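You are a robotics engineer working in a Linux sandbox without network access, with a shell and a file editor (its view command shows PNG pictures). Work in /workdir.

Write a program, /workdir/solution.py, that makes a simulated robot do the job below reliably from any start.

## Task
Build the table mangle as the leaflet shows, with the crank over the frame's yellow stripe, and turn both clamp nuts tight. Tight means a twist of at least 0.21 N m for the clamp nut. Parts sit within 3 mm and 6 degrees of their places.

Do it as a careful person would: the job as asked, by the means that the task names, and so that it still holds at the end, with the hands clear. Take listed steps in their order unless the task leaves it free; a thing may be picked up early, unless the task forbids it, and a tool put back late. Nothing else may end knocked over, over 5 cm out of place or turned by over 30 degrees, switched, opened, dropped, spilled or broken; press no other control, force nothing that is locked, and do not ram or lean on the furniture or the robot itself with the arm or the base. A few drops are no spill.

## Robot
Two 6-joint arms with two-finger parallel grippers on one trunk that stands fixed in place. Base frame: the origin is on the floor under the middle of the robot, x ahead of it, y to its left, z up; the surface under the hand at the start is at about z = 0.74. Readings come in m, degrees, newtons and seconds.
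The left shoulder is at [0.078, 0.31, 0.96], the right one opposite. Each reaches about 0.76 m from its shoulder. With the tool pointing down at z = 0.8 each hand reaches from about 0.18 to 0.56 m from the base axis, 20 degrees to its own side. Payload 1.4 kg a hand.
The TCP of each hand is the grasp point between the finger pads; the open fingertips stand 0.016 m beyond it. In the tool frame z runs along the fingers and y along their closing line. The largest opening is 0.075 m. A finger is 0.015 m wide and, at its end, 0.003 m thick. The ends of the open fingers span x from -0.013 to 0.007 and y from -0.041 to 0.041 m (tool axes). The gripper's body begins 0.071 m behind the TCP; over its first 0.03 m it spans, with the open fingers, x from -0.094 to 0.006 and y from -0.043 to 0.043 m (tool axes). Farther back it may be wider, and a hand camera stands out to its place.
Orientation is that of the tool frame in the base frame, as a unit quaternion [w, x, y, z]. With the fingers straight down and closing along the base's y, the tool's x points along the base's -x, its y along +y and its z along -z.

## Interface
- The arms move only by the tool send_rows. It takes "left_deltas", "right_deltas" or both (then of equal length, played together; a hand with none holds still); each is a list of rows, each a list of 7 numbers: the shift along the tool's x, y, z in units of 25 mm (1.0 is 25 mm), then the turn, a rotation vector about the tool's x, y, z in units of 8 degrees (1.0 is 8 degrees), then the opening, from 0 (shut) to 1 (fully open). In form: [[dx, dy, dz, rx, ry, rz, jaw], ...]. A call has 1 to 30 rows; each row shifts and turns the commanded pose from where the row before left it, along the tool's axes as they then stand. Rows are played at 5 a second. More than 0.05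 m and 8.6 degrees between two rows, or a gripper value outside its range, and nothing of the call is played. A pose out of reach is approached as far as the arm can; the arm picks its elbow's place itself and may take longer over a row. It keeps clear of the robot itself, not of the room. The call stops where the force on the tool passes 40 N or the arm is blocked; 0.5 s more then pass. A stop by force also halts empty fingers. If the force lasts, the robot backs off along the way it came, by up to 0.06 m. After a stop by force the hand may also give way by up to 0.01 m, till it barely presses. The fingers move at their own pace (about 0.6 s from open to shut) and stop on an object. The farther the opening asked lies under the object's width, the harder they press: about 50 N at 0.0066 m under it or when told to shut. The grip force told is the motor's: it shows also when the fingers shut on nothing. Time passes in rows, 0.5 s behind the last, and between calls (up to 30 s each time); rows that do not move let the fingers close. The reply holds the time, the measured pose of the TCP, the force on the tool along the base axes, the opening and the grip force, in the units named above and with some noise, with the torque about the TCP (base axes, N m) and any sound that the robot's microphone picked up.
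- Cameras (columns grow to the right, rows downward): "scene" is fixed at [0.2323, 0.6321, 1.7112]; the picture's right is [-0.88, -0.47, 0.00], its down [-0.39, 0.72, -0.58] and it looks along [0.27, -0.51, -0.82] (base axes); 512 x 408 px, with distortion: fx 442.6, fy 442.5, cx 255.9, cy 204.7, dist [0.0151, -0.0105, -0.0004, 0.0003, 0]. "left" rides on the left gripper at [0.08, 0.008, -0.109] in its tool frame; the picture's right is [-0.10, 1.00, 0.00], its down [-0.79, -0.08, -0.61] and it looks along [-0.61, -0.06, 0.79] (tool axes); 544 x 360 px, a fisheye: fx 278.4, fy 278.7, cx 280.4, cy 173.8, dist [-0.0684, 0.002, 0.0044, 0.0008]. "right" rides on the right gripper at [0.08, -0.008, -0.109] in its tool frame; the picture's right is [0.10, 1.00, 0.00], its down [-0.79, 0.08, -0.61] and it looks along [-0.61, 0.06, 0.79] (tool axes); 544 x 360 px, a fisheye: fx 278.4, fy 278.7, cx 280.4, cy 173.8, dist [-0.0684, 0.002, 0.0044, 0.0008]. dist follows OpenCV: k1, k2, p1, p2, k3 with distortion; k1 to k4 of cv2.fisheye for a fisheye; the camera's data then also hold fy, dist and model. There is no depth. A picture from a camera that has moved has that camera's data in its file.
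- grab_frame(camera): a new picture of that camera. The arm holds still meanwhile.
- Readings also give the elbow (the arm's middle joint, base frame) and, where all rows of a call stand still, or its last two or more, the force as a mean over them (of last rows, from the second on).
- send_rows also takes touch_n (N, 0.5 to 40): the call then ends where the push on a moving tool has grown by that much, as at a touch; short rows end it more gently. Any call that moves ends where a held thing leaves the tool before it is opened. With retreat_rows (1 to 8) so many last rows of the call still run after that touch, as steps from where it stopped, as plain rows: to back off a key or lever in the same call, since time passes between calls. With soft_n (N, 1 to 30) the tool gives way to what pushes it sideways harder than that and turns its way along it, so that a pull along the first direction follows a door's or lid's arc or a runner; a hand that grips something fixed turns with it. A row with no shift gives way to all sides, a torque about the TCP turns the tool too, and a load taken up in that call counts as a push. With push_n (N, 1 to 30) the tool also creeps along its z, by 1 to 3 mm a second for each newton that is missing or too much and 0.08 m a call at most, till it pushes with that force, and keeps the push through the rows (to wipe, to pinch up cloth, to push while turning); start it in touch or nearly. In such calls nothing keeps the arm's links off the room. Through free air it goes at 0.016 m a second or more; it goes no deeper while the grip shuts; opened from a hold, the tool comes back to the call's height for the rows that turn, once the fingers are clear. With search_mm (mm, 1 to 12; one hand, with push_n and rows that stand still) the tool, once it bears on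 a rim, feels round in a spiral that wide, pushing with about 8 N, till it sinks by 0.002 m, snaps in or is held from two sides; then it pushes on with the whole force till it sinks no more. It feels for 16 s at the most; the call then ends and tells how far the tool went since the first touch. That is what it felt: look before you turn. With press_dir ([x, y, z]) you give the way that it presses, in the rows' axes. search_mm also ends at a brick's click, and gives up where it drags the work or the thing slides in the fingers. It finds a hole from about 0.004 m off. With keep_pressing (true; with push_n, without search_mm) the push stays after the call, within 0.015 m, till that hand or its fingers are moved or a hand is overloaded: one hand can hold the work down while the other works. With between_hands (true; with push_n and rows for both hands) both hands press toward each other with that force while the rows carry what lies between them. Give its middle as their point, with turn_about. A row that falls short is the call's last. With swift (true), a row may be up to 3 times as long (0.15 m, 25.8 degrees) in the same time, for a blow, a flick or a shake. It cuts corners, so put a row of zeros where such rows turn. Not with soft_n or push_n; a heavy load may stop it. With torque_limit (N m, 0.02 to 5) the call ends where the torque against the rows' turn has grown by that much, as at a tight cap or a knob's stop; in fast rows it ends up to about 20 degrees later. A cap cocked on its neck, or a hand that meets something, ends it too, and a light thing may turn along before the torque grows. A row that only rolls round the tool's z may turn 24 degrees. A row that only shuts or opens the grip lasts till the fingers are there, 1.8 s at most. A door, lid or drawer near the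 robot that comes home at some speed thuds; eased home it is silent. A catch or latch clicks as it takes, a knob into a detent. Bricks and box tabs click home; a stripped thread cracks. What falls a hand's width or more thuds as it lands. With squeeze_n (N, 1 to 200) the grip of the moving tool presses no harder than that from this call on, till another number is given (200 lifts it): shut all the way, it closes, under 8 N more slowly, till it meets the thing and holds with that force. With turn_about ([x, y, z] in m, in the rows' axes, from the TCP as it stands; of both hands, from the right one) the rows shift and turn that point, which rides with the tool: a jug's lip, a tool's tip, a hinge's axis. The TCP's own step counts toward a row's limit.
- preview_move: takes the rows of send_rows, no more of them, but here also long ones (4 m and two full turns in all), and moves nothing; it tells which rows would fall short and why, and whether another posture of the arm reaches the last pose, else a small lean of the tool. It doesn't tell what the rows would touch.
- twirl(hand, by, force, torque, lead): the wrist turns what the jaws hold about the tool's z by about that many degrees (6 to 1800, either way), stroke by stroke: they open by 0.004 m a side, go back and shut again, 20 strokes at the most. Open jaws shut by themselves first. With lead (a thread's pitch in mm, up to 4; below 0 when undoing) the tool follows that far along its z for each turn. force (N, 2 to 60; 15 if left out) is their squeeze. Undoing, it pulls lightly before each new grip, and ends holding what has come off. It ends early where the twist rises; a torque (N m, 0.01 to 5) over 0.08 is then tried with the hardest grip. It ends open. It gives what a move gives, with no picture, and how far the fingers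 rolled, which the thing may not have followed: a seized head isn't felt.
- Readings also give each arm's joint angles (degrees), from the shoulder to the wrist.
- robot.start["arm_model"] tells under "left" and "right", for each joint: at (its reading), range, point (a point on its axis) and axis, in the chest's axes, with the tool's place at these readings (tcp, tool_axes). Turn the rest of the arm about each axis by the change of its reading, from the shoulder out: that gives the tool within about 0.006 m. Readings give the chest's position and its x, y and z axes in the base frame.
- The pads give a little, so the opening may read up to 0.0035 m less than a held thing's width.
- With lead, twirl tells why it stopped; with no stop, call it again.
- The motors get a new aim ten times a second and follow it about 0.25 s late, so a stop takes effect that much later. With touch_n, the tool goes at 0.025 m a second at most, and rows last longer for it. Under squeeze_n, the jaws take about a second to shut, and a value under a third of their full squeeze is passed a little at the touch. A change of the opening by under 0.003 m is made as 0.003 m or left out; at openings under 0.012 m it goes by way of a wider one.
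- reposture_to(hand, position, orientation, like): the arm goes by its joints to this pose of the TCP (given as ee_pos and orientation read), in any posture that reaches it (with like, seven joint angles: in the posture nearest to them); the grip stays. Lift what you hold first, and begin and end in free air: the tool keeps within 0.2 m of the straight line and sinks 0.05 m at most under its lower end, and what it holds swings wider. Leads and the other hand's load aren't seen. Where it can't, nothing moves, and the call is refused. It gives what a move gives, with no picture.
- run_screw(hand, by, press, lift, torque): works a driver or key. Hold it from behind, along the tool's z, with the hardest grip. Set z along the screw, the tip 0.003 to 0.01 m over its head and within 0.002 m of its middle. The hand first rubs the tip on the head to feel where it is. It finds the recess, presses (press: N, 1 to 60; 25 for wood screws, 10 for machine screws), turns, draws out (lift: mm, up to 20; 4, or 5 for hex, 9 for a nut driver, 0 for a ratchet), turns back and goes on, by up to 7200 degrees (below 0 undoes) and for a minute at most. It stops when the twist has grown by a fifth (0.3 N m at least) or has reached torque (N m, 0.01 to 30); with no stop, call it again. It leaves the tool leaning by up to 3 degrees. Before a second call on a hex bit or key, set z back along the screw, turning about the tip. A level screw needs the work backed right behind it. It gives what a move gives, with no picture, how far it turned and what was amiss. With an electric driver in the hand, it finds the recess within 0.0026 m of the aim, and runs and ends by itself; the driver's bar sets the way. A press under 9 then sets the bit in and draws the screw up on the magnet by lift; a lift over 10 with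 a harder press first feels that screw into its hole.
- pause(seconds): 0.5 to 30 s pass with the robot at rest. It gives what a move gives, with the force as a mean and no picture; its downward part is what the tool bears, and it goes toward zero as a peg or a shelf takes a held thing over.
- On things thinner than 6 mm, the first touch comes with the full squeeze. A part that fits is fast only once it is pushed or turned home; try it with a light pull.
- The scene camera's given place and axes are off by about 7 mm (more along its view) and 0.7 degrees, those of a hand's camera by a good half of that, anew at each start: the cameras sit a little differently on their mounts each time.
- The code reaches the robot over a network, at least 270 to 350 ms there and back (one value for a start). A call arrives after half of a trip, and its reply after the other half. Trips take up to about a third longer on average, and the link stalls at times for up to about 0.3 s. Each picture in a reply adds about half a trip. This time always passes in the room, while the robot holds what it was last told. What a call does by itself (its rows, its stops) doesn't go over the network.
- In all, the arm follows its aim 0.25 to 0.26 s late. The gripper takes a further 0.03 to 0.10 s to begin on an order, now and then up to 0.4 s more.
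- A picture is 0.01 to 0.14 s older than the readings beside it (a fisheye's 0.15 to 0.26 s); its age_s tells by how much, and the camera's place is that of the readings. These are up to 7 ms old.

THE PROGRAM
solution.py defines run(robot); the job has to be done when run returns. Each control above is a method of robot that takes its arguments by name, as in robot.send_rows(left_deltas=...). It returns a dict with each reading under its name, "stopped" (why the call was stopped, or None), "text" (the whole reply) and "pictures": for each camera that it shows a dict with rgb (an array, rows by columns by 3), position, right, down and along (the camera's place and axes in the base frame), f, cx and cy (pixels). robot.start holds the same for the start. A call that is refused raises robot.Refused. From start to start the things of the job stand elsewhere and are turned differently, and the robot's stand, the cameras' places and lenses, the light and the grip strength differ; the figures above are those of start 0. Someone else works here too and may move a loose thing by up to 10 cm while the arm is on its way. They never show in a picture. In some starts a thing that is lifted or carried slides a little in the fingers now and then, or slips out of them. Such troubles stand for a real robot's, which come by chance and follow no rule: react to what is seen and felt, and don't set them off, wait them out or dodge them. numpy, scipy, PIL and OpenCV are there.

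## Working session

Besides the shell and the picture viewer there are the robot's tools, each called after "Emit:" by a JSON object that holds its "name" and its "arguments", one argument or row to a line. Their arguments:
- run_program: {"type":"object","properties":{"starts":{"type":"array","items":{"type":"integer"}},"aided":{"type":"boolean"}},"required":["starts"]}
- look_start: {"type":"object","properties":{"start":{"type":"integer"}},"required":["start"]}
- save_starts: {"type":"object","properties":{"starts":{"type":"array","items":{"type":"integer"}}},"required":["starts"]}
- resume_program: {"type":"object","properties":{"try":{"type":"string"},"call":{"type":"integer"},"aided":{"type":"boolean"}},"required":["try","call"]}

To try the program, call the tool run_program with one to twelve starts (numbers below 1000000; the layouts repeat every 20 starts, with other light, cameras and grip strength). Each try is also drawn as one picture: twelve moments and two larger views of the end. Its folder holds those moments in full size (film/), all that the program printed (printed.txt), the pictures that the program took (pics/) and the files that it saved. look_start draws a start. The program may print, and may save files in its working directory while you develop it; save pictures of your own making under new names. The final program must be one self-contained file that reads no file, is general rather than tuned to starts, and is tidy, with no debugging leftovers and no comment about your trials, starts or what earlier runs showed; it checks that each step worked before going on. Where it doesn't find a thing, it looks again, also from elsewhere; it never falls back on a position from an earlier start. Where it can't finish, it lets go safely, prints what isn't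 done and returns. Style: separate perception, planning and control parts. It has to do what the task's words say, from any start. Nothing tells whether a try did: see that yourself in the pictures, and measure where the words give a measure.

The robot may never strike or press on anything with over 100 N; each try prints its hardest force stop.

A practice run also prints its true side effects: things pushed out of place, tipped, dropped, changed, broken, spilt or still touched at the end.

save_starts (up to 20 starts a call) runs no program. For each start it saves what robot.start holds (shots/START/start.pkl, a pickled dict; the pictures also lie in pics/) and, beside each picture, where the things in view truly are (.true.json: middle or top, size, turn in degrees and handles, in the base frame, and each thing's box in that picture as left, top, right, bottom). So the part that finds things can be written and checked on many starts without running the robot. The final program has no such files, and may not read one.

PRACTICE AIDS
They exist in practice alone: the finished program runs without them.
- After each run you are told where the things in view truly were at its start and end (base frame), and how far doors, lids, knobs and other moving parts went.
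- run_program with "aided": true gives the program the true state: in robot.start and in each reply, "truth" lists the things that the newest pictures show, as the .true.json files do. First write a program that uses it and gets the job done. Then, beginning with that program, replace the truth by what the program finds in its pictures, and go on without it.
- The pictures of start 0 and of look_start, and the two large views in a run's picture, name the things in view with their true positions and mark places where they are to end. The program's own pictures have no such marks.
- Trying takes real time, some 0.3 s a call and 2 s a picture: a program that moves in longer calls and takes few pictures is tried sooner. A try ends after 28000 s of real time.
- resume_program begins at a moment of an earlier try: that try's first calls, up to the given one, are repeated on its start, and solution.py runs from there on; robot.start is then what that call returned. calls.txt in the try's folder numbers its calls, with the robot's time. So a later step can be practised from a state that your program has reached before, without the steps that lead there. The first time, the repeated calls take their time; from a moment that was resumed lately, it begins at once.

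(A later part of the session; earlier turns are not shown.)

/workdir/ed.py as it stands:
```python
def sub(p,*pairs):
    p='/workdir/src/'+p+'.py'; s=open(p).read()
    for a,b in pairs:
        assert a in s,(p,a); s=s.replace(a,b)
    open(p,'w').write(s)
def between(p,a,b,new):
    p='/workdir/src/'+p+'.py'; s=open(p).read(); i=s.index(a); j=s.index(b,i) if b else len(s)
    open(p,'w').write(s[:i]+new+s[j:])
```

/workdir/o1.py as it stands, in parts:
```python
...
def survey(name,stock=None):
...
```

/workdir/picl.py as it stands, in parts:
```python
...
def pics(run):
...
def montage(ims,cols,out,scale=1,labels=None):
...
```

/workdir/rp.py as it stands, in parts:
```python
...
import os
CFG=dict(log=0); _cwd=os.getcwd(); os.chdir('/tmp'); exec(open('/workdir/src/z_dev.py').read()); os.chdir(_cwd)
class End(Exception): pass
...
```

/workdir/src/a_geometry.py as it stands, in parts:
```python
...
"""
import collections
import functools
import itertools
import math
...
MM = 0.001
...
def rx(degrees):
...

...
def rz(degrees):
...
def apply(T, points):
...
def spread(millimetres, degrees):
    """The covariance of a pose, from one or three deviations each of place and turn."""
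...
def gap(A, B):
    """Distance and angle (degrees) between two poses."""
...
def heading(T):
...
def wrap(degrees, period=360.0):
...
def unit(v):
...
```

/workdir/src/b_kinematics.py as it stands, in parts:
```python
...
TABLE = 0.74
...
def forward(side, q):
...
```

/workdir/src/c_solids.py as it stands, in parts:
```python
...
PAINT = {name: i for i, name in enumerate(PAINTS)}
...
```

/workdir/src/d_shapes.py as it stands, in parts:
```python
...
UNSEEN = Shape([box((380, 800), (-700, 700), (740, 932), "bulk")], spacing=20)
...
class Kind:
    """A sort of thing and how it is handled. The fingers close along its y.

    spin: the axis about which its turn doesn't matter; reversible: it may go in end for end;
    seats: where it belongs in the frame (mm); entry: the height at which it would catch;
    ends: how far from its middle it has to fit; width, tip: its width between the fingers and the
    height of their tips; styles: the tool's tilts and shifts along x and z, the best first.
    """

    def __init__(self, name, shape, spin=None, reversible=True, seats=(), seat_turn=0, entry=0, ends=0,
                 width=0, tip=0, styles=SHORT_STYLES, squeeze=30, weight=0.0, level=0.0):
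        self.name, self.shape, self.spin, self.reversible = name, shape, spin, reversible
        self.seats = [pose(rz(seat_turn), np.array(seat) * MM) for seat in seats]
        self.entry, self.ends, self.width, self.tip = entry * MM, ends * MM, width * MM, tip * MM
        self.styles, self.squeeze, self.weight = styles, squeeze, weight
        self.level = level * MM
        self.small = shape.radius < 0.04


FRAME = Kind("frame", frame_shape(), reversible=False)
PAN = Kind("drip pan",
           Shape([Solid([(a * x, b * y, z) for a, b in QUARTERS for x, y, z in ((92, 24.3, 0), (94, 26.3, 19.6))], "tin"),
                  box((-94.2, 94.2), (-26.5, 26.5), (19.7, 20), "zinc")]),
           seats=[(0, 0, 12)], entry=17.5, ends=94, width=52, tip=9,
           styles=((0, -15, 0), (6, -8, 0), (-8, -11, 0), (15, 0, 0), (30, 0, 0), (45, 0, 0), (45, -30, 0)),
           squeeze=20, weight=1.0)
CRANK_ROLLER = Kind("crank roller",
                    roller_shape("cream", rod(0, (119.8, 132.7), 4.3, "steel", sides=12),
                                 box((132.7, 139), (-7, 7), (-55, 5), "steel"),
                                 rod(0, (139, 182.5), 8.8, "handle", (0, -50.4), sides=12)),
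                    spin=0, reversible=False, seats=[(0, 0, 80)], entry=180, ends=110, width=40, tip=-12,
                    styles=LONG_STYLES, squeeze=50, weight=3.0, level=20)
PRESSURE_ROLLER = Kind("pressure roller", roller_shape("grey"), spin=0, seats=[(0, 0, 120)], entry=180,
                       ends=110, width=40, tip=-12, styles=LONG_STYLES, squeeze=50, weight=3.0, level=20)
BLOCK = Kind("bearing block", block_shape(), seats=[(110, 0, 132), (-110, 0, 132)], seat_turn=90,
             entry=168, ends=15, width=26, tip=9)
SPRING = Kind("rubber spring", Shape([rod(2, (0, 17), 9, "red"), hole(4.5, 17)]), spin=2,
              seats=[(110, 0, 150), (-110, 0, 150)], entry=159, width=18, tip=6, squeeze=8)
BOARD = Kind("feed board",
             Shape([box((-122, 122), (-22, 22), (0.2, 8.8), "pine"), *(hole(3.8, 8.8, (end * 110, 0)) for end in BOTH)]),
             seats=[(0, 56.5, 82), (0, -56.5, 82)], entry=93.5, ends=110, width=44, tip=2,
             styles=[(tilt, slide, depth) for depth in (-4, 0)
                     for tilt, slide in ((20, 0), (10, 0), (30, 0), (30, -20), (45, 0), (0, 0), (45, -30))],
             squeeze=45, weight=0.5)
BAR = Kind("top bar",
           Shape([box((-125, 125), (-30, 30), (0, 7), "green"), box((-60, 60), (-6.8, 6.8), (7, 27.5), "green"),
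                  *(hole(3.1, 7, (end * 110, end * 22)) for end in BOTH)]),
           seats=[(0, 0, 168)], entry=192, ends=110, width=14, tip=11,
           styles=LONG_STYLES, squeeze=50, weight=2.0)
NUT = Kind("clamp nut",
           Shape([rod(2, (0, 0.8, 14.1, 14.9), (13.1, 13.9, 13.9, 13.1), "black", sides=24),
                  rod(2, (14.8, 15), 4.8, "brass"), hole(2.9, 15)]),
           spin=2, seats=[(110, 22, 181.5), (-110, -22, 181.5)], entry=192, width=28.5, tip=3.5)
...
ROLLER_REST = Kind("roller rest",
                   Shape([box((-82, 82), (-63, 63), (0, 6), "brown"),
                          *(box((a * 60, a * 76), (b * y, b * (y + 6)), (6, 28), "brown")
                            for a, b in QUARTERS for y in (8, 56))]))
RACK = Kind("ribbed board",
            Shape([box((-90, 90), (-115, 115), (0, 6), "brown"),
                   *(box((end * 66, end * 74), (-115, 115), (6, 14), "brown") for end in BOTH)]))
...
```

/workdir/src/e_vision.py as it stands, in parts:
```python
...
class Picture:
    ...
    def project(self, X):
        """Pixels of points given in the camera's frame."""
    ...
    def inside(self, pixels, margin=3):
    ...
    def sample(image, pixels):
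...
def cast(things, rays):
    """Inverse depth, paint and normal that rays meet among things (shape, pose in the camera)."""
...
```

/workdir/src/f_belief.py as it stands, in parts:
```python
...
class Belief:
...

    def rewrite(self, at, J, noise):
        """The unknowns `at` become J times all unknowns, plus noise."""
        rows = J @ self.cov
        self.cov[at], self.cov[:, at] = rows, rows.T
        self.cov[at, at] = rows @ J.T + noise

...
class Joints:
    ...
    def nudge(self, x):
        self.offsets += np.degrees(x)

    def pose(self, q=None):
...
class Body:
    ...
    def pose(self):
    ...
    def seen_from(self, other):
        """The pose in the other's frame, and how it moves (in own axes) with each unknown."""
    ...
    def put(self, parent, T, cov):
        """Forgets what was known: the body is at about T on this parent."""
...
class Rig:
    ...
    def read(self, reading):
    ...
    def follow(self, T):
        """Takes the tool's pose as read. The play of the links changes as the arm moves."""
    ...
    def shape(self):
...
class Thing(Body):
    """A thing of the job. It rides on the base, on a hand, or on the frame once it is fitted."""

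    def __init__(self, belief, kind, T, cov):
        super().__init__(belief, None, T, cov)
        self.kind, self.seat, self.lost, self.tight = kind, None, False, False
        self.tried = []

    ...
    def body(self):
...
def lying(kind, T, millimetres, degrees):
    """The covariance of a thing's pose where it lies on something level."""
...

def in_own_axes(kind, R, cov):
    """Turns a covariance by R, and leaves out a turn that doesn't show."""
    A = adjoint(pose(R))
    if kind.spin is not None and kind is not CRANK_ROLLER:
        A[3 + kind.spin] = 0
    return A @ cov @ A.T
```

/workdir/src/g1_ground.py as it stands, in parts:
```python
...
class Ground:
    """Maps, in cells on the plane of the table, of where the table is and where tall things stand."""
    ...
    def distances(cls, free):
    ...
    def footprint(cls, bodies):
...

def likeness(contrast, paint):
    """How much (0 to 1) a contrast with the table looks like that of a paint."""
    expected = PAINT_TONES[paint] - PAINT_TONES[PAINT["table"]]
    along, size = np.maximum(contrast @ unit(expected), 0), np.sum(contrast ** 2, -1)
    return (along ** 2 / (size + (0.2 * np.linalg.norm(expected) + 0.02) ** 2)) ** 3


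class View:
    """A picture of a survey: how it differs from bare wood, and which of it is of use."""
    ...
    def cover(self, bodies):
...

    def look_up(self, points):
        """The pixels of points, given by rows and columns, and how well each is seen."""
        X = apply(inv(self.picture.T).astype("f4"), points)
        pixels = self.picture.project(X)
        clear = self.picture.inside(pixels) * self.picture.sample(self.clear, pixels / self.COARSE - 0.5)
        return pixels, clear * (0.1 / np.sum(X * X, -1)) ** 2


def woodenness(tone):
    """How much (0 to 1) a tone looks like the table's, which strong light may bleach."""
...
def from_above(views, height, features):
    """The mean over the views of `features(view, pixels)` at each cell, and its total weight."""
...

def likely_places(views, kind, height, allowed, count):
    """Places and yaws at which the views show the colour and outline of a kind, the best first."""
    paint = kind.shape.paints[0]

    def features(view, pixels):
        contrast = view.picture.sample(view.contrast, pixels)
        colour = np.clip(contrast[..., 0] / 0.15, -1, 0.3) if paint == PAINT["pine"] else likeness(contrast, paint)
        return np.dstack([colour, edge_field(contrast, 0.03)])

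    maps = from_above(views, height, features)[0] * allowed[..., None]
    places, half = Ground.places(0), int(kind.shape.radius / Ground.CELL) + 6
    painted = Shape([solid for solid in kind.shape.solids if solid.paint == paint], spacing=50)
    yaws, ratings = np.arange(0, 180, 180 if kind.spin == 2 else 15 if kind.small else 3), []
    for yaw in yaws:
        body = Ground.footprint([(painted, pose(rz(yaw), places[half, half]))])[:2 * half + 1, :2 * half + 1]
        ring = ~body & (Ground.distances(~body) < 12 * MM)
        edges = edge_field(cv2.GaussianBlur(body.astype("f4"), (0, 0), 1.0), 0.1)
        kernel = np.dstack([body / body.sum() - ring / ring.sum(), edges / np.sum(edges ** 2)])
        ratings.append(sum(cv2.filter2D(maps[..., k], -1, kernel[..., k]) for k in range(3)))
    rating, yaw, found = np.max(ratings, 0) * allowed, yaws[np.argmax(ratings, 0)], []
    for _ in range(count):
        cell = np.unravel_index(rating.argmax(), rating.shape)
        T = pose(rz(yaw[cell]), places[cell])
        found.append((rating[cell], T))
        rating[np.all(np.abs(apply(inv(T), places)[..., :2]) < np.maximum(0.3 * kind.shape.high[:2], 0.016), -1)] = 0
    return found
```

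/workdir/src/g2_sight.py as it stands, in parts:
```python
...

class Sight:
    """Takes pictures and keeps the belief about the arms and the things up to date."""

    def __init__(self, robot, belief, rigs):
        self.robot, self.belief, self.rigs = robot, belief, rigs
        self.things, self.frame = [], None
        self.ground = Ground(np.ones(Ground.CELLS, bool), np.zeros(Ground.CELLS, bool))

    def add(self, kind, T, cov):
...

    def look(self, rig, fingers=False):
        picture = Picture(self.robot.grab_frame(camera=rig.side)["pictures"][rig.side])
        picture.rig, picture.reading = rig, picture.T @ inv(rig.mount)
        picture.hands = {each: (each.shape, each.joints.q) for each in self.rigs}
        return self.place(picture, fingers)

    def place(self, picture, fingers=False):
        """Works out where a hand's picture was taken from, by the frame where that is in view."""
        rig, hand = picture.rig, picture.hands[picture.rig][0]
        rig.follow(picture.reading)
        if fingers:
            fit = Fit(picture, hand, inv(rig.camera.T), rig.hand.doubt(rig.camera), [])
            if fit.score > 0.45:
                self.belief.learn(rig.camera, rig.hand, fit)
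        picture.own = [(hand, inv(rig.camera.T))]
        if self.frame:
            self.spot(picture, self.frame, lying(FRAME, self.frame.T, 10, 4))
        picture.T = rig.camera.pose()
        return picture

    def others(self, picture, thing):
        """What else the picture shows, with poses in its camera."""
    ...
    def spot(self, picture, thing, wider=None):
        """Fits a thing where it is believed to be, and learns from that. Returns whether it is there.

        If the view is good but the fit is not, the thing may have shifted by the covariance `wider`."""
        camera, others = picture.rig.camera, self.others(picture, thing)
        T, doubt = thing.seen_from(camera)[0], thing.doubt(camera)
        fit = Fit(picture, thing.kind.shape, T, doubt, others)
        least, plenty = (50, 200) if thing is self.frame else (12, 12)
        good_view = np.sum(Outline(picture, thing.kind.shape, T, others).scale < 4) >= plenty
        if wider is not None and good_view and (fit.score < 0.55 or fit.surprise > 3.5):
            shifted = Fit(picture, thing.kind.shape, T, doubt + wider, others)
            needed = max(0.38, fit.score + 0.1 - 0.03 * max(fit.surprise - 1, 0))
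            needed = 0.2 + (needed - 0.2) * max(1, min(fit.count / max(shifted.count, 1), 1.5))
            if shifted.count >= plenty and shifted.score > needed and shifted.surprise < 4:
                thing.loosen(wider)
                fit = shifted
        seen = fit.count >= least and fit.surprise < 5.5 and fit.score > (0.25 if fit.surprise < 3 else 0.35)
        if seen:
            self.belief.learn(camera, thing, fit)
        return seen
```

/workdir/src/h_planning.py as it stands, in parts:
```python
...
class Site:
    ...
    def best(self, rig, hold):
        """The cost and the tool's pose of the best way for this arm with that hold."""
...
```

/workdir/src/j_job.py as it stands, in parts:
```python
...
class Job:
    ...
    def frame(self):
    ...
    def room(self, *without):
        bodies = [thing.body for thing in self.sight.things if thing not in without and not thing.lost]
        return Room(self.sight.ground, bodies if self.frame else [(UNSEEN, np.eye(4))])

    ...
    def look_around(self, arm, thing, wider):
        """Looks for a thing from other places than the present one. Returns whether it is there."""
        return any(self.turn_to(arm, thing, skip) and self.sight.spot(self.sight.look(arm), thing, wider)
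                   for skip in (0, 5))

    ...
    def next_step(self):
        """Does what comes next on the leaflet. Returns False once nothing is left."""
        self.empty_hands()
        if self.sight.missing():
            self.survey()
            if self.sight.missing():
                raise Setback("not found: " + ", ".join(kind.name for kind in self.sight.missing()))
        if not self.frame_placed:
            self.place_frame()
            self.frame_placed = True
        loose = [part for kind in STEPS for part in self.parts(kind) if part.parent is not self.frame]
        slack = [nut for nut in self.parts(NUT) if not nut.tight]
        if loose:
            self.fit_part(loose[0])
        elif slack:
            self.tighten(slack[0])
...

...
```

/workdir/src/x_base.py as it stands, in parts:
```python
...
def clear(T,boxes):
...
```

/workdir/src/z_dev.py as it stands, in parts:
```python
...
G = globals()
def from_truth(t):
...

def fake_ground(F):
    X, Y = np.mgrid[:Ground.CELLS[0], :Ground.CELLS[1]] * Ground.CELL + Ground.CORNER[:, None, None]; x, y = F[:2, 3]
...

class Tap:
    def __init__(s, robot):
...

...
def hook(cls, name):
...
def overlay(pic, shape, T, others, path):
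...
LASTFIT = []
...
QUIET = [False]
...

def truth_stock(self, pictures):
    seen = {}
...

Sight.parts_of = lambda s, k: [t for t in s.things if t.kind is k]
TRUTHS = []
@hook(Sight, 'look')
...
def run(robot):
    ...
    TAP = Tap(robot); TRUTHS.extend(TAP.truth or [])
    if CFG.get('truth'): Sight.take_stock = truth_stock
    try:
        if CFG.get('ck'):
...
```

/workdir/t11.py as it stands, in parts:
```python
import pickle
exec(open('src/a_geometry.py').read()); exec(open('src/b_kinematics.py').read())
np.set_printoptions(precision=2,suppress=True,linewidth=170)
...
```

View /workdir/v/a.png

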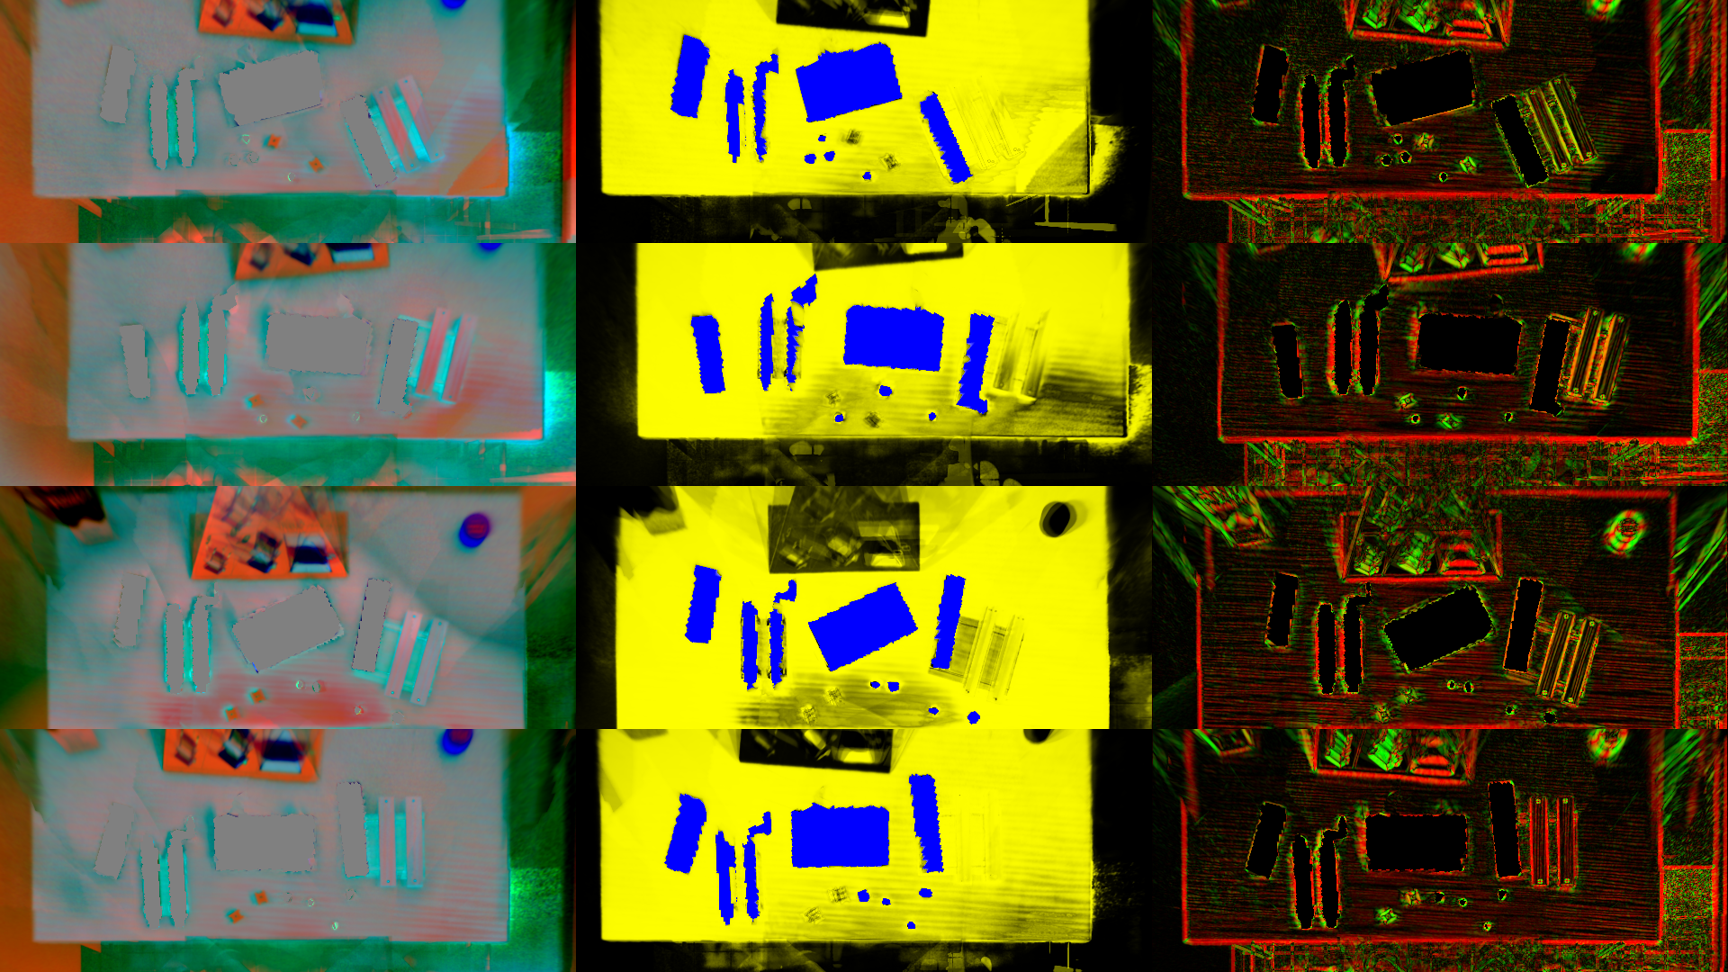

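```bash
cd /workdir; python - <<'E'
from ed import *
sub('a_geometry',('import collections\n','import collections\nimport contextlib\n'))
sub('f_belief',
('''    def rewrite(self, at, J, noise):''','''    @contextlib.contextmanager
    def on_trial(self):
        """What is learnt within is forgotten again."""
        cov, states = self.cov.copy(), [dict(vars(member)) for member in self.members]
        yield
        self.cov = cov
        for member, state in zip(self.members, states):
            vars(member).update(state)

    def rewrite(self, at, J, noise):'''),
('self.offsets += np.degrees(x)','self.offsets = self.offsets + np.degrees(x)'),
('''    def __init__(self, belief, kind, T, cov):
        super().__init__(belief, None, T, cov)
        self.kind, self.seat, self.lost, self.tight = kind, None, False, False
''','''    def __init__(self, belief, kind):
        super().__init__(belief, None, np.eye(4), np.zeros((6, 6)))
        self.kind, self.seat, self.lost, self.tight = kind, None, True, False
'''),
('''def in_own_axes(''','''def somewhere_near(kind, T):
    """The covariance of the first guess at a pose; the thing may lie on something low."""
    if kind is FRAME:
        return lying(kind, T, 12, 4)
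    if kind.small:
        return lying(kind, T, 4, 8) + in_own_axes(kind, T[:3, :3].T, spread(np.array([0, 0, 3]), 0))
    along = 20 if kind in (BOARD, RACK, ROLLER_REST) else 7
    sizes = {BAR: (4, 4, 2), BOARD: (1, 1, 2), CRANK_ROLLER: (8, 1, 2), PRESSURE_ROLLER: (0, 1, 2)}.get(kind)
    return in_own_axes(kind, np.eye(3), spread(np.array([along, 5, 6 if sizes else 0.5]), np.array(sizes or (0.3, 0.3, 2))))


def in_own_axes('''))
sub('g1_ground',
('''    def look_up(self, points):''','''    def agreement(self, shape, T, others):
        """How well (-1 to 1) the paints of a shape, at T in the camera, are borne out."""
        middles = np.vstack([(s.points + s.points.mean(0)) / 2 for s in shape.solids] + [shape.probes])
        rays = unit(apply(T, middles))
        nearness, paints, _ = cast([(shape, T)], rays)
        pixels = self.picture.project(rays)
        shows = (nearness > cast(others, rays)[0]) & self.picture.inside(pixels)
        contrast = self.picture.sample(self.contrast, pixels[None])[0]
        return np.mean([2 * likeness(contrast[at], paint).mean() - 1 if (at := shows & (paints == paint)).sum() > 3 else 0
                        for paint in set(shape.paints) & TELLING_PAINTS] or [0])

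    def look_up(self, points):'''),
('''def likeness(''','''TELLING_PAINTS = {PAINT[name] for name in ("green", "yellow", "cream", "handle", "grey", "zinc", "red", "black", "white")}


def likeness('''),
('''def likely_places(views, kind, height, allowed, count):''','''def map_ground(views, known, front):
    """The table is the stretch of wood; what else isn't wood behind the line `front` stands tall."""
    def features(view, pixels):
        return woodenness(view.picture.sample(view.picture.tone, pixels))[..., None]

    wood, weight = from_above(views, 0, features)
    wood, table = (wood[..., 0] > 0.45) | Ground.footprint(known), np.zeros(Ground.CELLS, bool)
    spans = (np.flatnonzero(share > share.max() / 2) for share in (wood.mean(1), wood.mean(0)))
    table[tuple(slice(span[0] + 2, span[-1] - 2) for span in spans)] = True
    strange = table & ~wood & (Ground.places(0)[..., 0] > front) & (Ground.distances(~Ground.footprint(known)) > 0.03)
    tall = cv2.morphologyEx(strange.astype("u1"), cv2.MORPH_OPEN, np.ones((11, 11))) > 0
    tall = cv2.morphologyEx(tall.astype("u1"), cv2.MORPH_CLOSE, np.ones((31, 31))) > 0
    return Ground(table & ~tall, tall)


def ways_to_lie(kind, T):
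    """The poses that a thing may have at a likely place."""
    rolls = (74, -74) if kind is CRANK_ROLLER else (0,)
    return [T @ pose(rz(flip) @ rx(roll), (0, 0, kind.level + kind.perch))
            for flip in ((0,) if kind.reversible else (0, 180)) for roll in rolls]


def likely_places(views, kind, allowed, count):'''),
('paint = kind.shape.paints[0]\n','paint = PAINT["zinc"] if kind is PAN else kind.shape.paints[0]\n'),
('''    maps = from_above(views, height, features)''','''    height = kind.perch + (kind.level or min(0.7 * kind.shape.high[2], 0.012))
    maps = from_above(views, height, features)'''))
sub('d_shapes',
('''    height of their tips; styles: the tool's tilts and shifts along x and z, the best first.
''','''    height of their tips; styles: the tool's tilts and shifts along x and z, the best first;
    level: the height of its origin over what it lies on; perch: how high that may well be.
'''),
('level=0.0):','level=0, perch=0):'),('self.level = level * MM','self.level, self.perch = level * MM, perch * MM'),
('weight=3.0, level=20)\nPRESS','weight=3.0, level=20, perch=4)\nPRESS'),('weight=3.0, level=20)\nBLOCK','weight=3.0, level=20, perch=4)\nBLOCK'),
('weight=0.5)','weight=0.5, perch=10)'),('weight=2.0)','weight=2.0, perch=10)'))
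between('g2_sight','        self.things, self.frame = [], None','    def look(','''        self.things = [Thing(belief, kind) for kind in SEARCH_ORDER for _ in kind.seats or [None]]
        self.frame = self.things[0]
        self.ground = Ground(np.ones(Ground.CELLS, bool), np.zeros(Ground.CELLS, bool))

    def missing(self):
        """The things of the job whose place isn't known."""
        return [thing for thing in self.things if thing.lost and thing.kind not in SUPPORTS]

''')
sub('g2_sight',('class Sight:','''SUPPORTS = (RACK, ROLLER_REST)
SEARCH_ORDER = (FRAME, BAR, PAN, PRESSURE_ROLLER, SPRING, NUT, BOARD, CRANK_ROLLER, BLOCK, *SUPPORTS)


class Sight:'''),('if self.frame:','if not self.frame.lost:'),
('Returns whether it is there.','Returns the score, or 0.'),
('''        return seen''','''        return fit.score * seen

    def try_out(self, thing, T, cov, views):
        """Puts a thing at T and fits it in the views that show it best. Returns how well that goes."""
        probes = apply(T, thing.kind.shape.probes)[None]
        thing.put(None, T, cov)
        ratings = []
        for view in sorted(views, key=lambda view: -view.look_up(probes)[1].sum())[:4]:
            picture = view.picture
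            picture.rig.follow(picture.reading)
            score = self.spot(picture, thing)
            ratings.append(score and score + 0.2 * view.agreement(
                thing.kind.shape, thing.seen_from(picture.rig.camera)[0], self.others(picture, thing)))
            if ratings == [0, 0]:
                break
        return np.mean(ratings)

    def cover_known(self, views):
        for view in views:
            view.picture.rig.follow(view.picture.reading)
            view.cover([body for body in self.others(view.picture, None)
                        if all(body[0] is not kind.shape for kind in SUPPORTS)])

    def find(self, thing, views):
        """Searches the whole table for a thing."""
        kind, trials = thing.kind, []
        self.cover_known(views)
        places = likely_places(views, kind, Ground.distances(self.ground.table) > 5 * MM, 2 if kind is FRAME else 5)
        for rating, place in places:
            for T in ways_to_lie(kind, place) if rating > 0.6 * places[0][0] else ():
                with self.belief.on_trial():
                    trials.append((self.try_out(thing, T, somewhere_near(kind, T), views) + 0.2 * rating, thing.T))
        rating, T = max(trials, key=lambda trial: trial[0], default=(0, None))
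        if rating > 0.5:
            flat = kind.small and abs(T[2, 3] - TABLE) < 3.5 * MM
            T = pose(rz(heading(T)), (*T[:2, 3], TABLE)) if flat else T
            thing.lost = not self.try_out(thing, T, lying(kind, T, 3, 4) if flat else somewhere_near(kind, T) / 4, views)

    def take_stock(self, pictures):
        """Finds what is missing in the pictures of a survey, and maps the table."""
        now = {rig: forward(rig.side, rig.joints.q) for rig in self.rigs}
        views = [View(picture) for picture in pictures]
        if self.frame.lost:
            self.find(self.frame, views)
            for picture in pictures + pictures:
                self.place(picture)
        if not self.frame.lost:
            self.chart(views)
            for thing in self.things:
                if thing.lost:
                    self.find(thing, views)
            self.chart(views)
        for rig, T in now.items():
            rig.follow(T)

    def chart(self, views):
        self.cover_known(views)
        known = [thing.body for thing in self.things if not thing.lost]
        self.ground = map_ground(views, known, self.frame.T[0, 3] + 0.08)'''))
sub('j_job',('if self.frame else [(UNSEEN, np.eye(4))]','+ [(UNSEEN, np.eye(4))] * self.frame.lost'),
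('kind.name for kind in self.sight.missing()','thing.kind.name for thing in self.sight.missing()'))
s=open('src/z_dev.py').read()
a=s.index('def truth_stock'); b=s.index('TRUTHS = []')
s=s[:a]+'''def truth_list():
    seen = {}
    for t in TRUTHS: seen[t['name'], tuple(np.round(t['centre'], 2))] = t
    L = []
    for t in seen.values():
        k, T = from_truth(t)
        if k and not any(k is k2 and gap(T, T2)[0] < .015 for k2, T2, _ in L): L.append((k, T, t))
    return L

def stock_error(th, L):
    c = [(T, t) for k, T, t in L if k is th.kind]
    if th.lost or not c: return 'LOST' if th.lost else '?'
    T, t = min(c, key=lambda c: gap(c[0], th.pose())[0]); P = th.pose()
    d = apply(P, th.kind.shape.middle) - t['centre'] if th.kind is not CRANK_ROLLER else P[:3, 3] - T[:3, 3]
    a = 0 if th.kind.spin == 2 else wrap(heading(P) - heading(T), 180 if th.kind.reversible else 360)
    return f'{np.linalg.norm(d[:2]) * 1e3:.0f},{d[2] * 1e3:.0f}' + (f',{a:.0f}°' if abs(a) > 2.5 else '') + (f' roll {gap(T, P)[1]:.0f}' if th.kind is CRANK_ROLLER and gap(T, P)[1] > 8 else '') + (' BAD' if np.linalg.norm(d) > .007 or abs(a) > 8 else '')

TRIALS = []
@hook(Sight, 'try_out')
def _(orig, self, thing, *a):
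    r = orig(self, thing, *a); TRIALS.append((r, thing.T)); return r

@hook(Sight, 'find')
def _(orig, self, thing, views):
    TRIALS.clear(); orig(self, thing, views)
    rivals = [r for r, T in TRIALS[:-1] if thing.lost or gap(T, thing.T)[0] > .01 or not thing.kind.reversible and gap(T, thing.T)[1] > 60]
    thing.note = f'{0 if thing.lost else TRIALS[-1][0]:.2f}/' + ','.join(f'{r:.2f}' for r in sorted(rivals)[::-1][:len(thing.kind.seats) or 1])

@hook(Sight, 'take_stock')
def _(orig, self, pictures):
    QUIET[0] = True; lost = [t for t in self.things if t.lost]; orig(self, pictures); QUIET[0] = False
    L = truth_list(); TRUTHS.clear()
    self.report = [f'{t.kind.name.split()[0][:5]} {getattr(t, "note", "")} {stock_error(t, L)}' for t in lost]
    say('stock', ' | '.join(self.report))
    if any('BAD' in r or 'LOST' in r for r in self.report): say('NOTE', *[r for r in self.report if 'BAD' in r or 'LOST' in r])

Sight.parts_of = lambda s, k: [t for t in s.things if t.kind is k]
'''+s[b:]
s=s.replace("    if CFG.get('truth'): Sight.take_stock = truth_stock\n","")
a=s.index('def fake_ground'); b=s.index('class Tap'); fg=s[a:b]
open('src/z_dev.py','w').write(s)
E
cat > k1.py <<'E'
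exec(open('o1.py').read().split("if __name__")[0])
import time
say=lambda *a:None
for name in sys.argv[1:]:
    QUIET[0]=True; job,pics,L=survey(name); t0=time.time(); s=job.sight
    s.take_stock(pics)
    print(name,'|'.join(s.report),f'{time.time()-t0:.0f}s',flush=True)
    g=s.ground; im=np.dstack([g.table*120,(g.tall_distance==0)*255,Ground.footprint([t.body for t in s.things if not t.lost])*255]).astype('u1')[::-1,::-1]
    cv2.imwrite(f'v/g_{name}.png',im)
E
(python k1.py 032_start0 032_start2 032_start3 > /tmp/a.txt 2>&1 &  python k1.py 032_start8 032_start1 032_start7 > /tmp/b.txt 2>&1; wait); cat /tmp/a.txt /tmp/b.txt | tail -20
```

```text
032_start0 frame 0.65/0.46 5,2|top 0.75/0.37 4,1|drip 0.70/0.33 4,0|press 0.75/0.30 2,-1|rubbe 0.73/0.70,0.02 2,1|rubbe 0.70/0.02,0.00 4,0|clamp 0.57/0.53 3,1|clamp 0.52/ 4,1|feed 0.72/0.65,0.28 5,1|feed 0.56/0.28,0.27 9,-9 BAD|crank 0.69/0.57 3,-2|beari 0.72/0.64 2,0|beari 0.64/ 2,0|ribbe 0.56/0.43 4,-0|rolle 0.55/0.35 2,0 73s
032_start2 frame 0.50/0.38 3,2|top 0.64/0.36 2,-1|drip 0.65/0.21 2,-0|press 0.63/0.35 3,-1|rubbe 0.61/0.58,0.04 2,0|rubbe 0.57/0.04,0.00 2,0|clamp 0.56/0.49 2,0|clamp 0.49/ 2,1|feed 0.67/0.47,0.46 7,-4 BAD|feed 0.52/0.48,0.42 682,-13,14° BAD|crank 0.59/0.43 4,-2|beari 0.34/0.31,0.00 2,1|beari 0.00/0.31,0.15 LOST|ribbe 0.00/0.32 LOST|rolle 0.00/0.36 LOST 57s
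032_start3 frame 0.58/0.48 2,2|top 0.79/0.52 2,1|drip 0.66/0.22 6,0|press 0.37/0.00 309,5,24° BAD|rubbe 0.74/0.69,0.06 1,0|rubbe 0.70/0.14,0.04 4,1|clamp 0.61/0.61 2,1|clamp 0.61/ 1,1|feed 0.75/0.59,0.47 2,-0|feed 0.59/0.44,0.21 3,-2|crank 0.00/0.27 LOST|beari 0.53/0.52 1,0|beari 0.56/ 0,0|ribbe 0.00/0.38 LOST|rolle 0.57/0.34 3,0 56s
032_start8 frame 0.54/0.41 5,2|top 0.75/0.66 4,-0|drip 0.63/0.18 4,0|press 0.70/0.53 4,1|rubbe 0.71/0.69,0.10 2,0|rubbe 0.69/0.12,0.10 2,1|clamp 0.46/0.45 2,1|clamp 0.45/ 2,1|feed 0.73/0.61,0.21 3,-3|feed 0.61/0.34,0.28 4,-2|crank 0.54/0.44 2,1|beari 0.48/0.22,0.13 0,0|beari 0.00/0.21 LOST|ribbe 0.72/0.20 3,-1|rolle 0.46/0.07 3,0 67s
032_start1 frame 0.64/0.46 3,2|top 0.74/0.31 1,-3|drip 0.52/0.38 4,0|press 0.67/0.34 1,-2|rubbe 0.70/0.70,0.00 2,0|rubbe 0.70/0.00,0.00 1,0|clamp 0.63/0.58 3,1|clamp 0.58/ 2,0|feed 0.60/0.48,0.34 2,-4|feed 0.54/0.46,0.34 3,-6 BAD|crank 0.64/0.48 1,-1|beari 0.47/0.44 0,0|beari 0.43/ 2,0|ribbe 0.00/0.12 LOST|rolle 0.54/0.00 1,0 58s
032_start7 frame 0.49/0.42 2,2|top 0.76/0.49 2,-0|drip 0.58/ 1,0|press 0.58/0.31 2,-1|rubbe 0.71/0.64,0.05 1,0|rubbe 0.66/0.06,0.05 2,0|clamp 0.56/0.40 2,0|clamp 0.41/ 2,0|feed 0.67/0.36,0.07 1,-0|feed 0.35/0.26,0.22 247,-8,-89° BAD|crank 0.62/0.45 2,-2|beari 0.62/0.57 1,0|beari 0.57/ 1,1|ribbe 0.61/0.31 33,0,-90° BAD|rolle 0.48/0.31 2,0 61s
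```

```bash
cd /workdir; cat > k3.py <<'E'
exec(open('o1.py').read().split("if __name__")[0])
ims=[];lab=[]
for arg in sys.argv[1:]:
    name,kn,idx=arg.split(':'); kind=G[kn]
    QUIET[0]=True; job,pics,L=survey(name); s=job.sight; TL=truth_list()
    for th in s.things:
        k=[t for t in s.things if t.kind is th.kind].index(th); c=sorted([T for kk,T,_ in TL if kk is th.kind],key=lambda T:T[1,3])
        th.put(None,c[k],lying(th.kind,c[k],1 if th is s.frame else 2,.5 if th is s.frame else 2)); th.lost=False
    for p in pics+pics: s.place(p)
    th=s.parts_of(kind)[int(idx)]; views=[View(p) for p in pics]
    for t in s.things[s.things.index(th):]: t.lost=True
    s.cover_known(views); probes=apply(th.T,kind.shape.probes)[None]
    for v in sorted(views,key=lambda v:-v.look_up(probes)[1].sum())[:4]:
        p=v.picture; p.rig.follow(p.reading); LASTFIT.clear(); s.spot(p,th); f=LASTFIT[0]
        overlay(p,kind.shape,th.seen_from(p.rig.camera)[0],s.others(p,th),'/tmp/o.jpg'); im=cv2.imread('/tmp/o.jpg')[...,::-1]
        k=300/max(im.shape[:2]); im=cv2.resize(im,None,fx=k,fy=k,interpolation=cv2.INTER_AREA); ims.append(np.pad(im,((0,300-im.shape[0]),(0,300-im.shape[1]),(0,0))))
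        lab.append(f'{name[-2:]} v{pics.index(p)} sc{f.score:.2f} n{f.count:.0f} su{f.surprise:.1f} ag{v.agreement(kind.shape,th.seen_from(p.rig.camera)[0],s.others(p,th)):.1f} '+stock_error(th,TL) if 0 else f'{name[-1:]} v{pics.index(p)} sc{f.score:.2f} n{f.count:.0f} su{f.surprise:.1f} ag{v.agreement(kind.shape,th.seen_from(p.rig.camera)[0],s.others(p,th)):.1f}')
montage(ims,4,'v/a.png',1.2,labels=lab)
E
python k3.py 032_start7:BOARD:0 032_start2:BOARD:1 032_start3:PRESSURE_ROLLER:0 032_start8:BLOCK:1 2>&1 | tail -3
```

```text
(no output)
```

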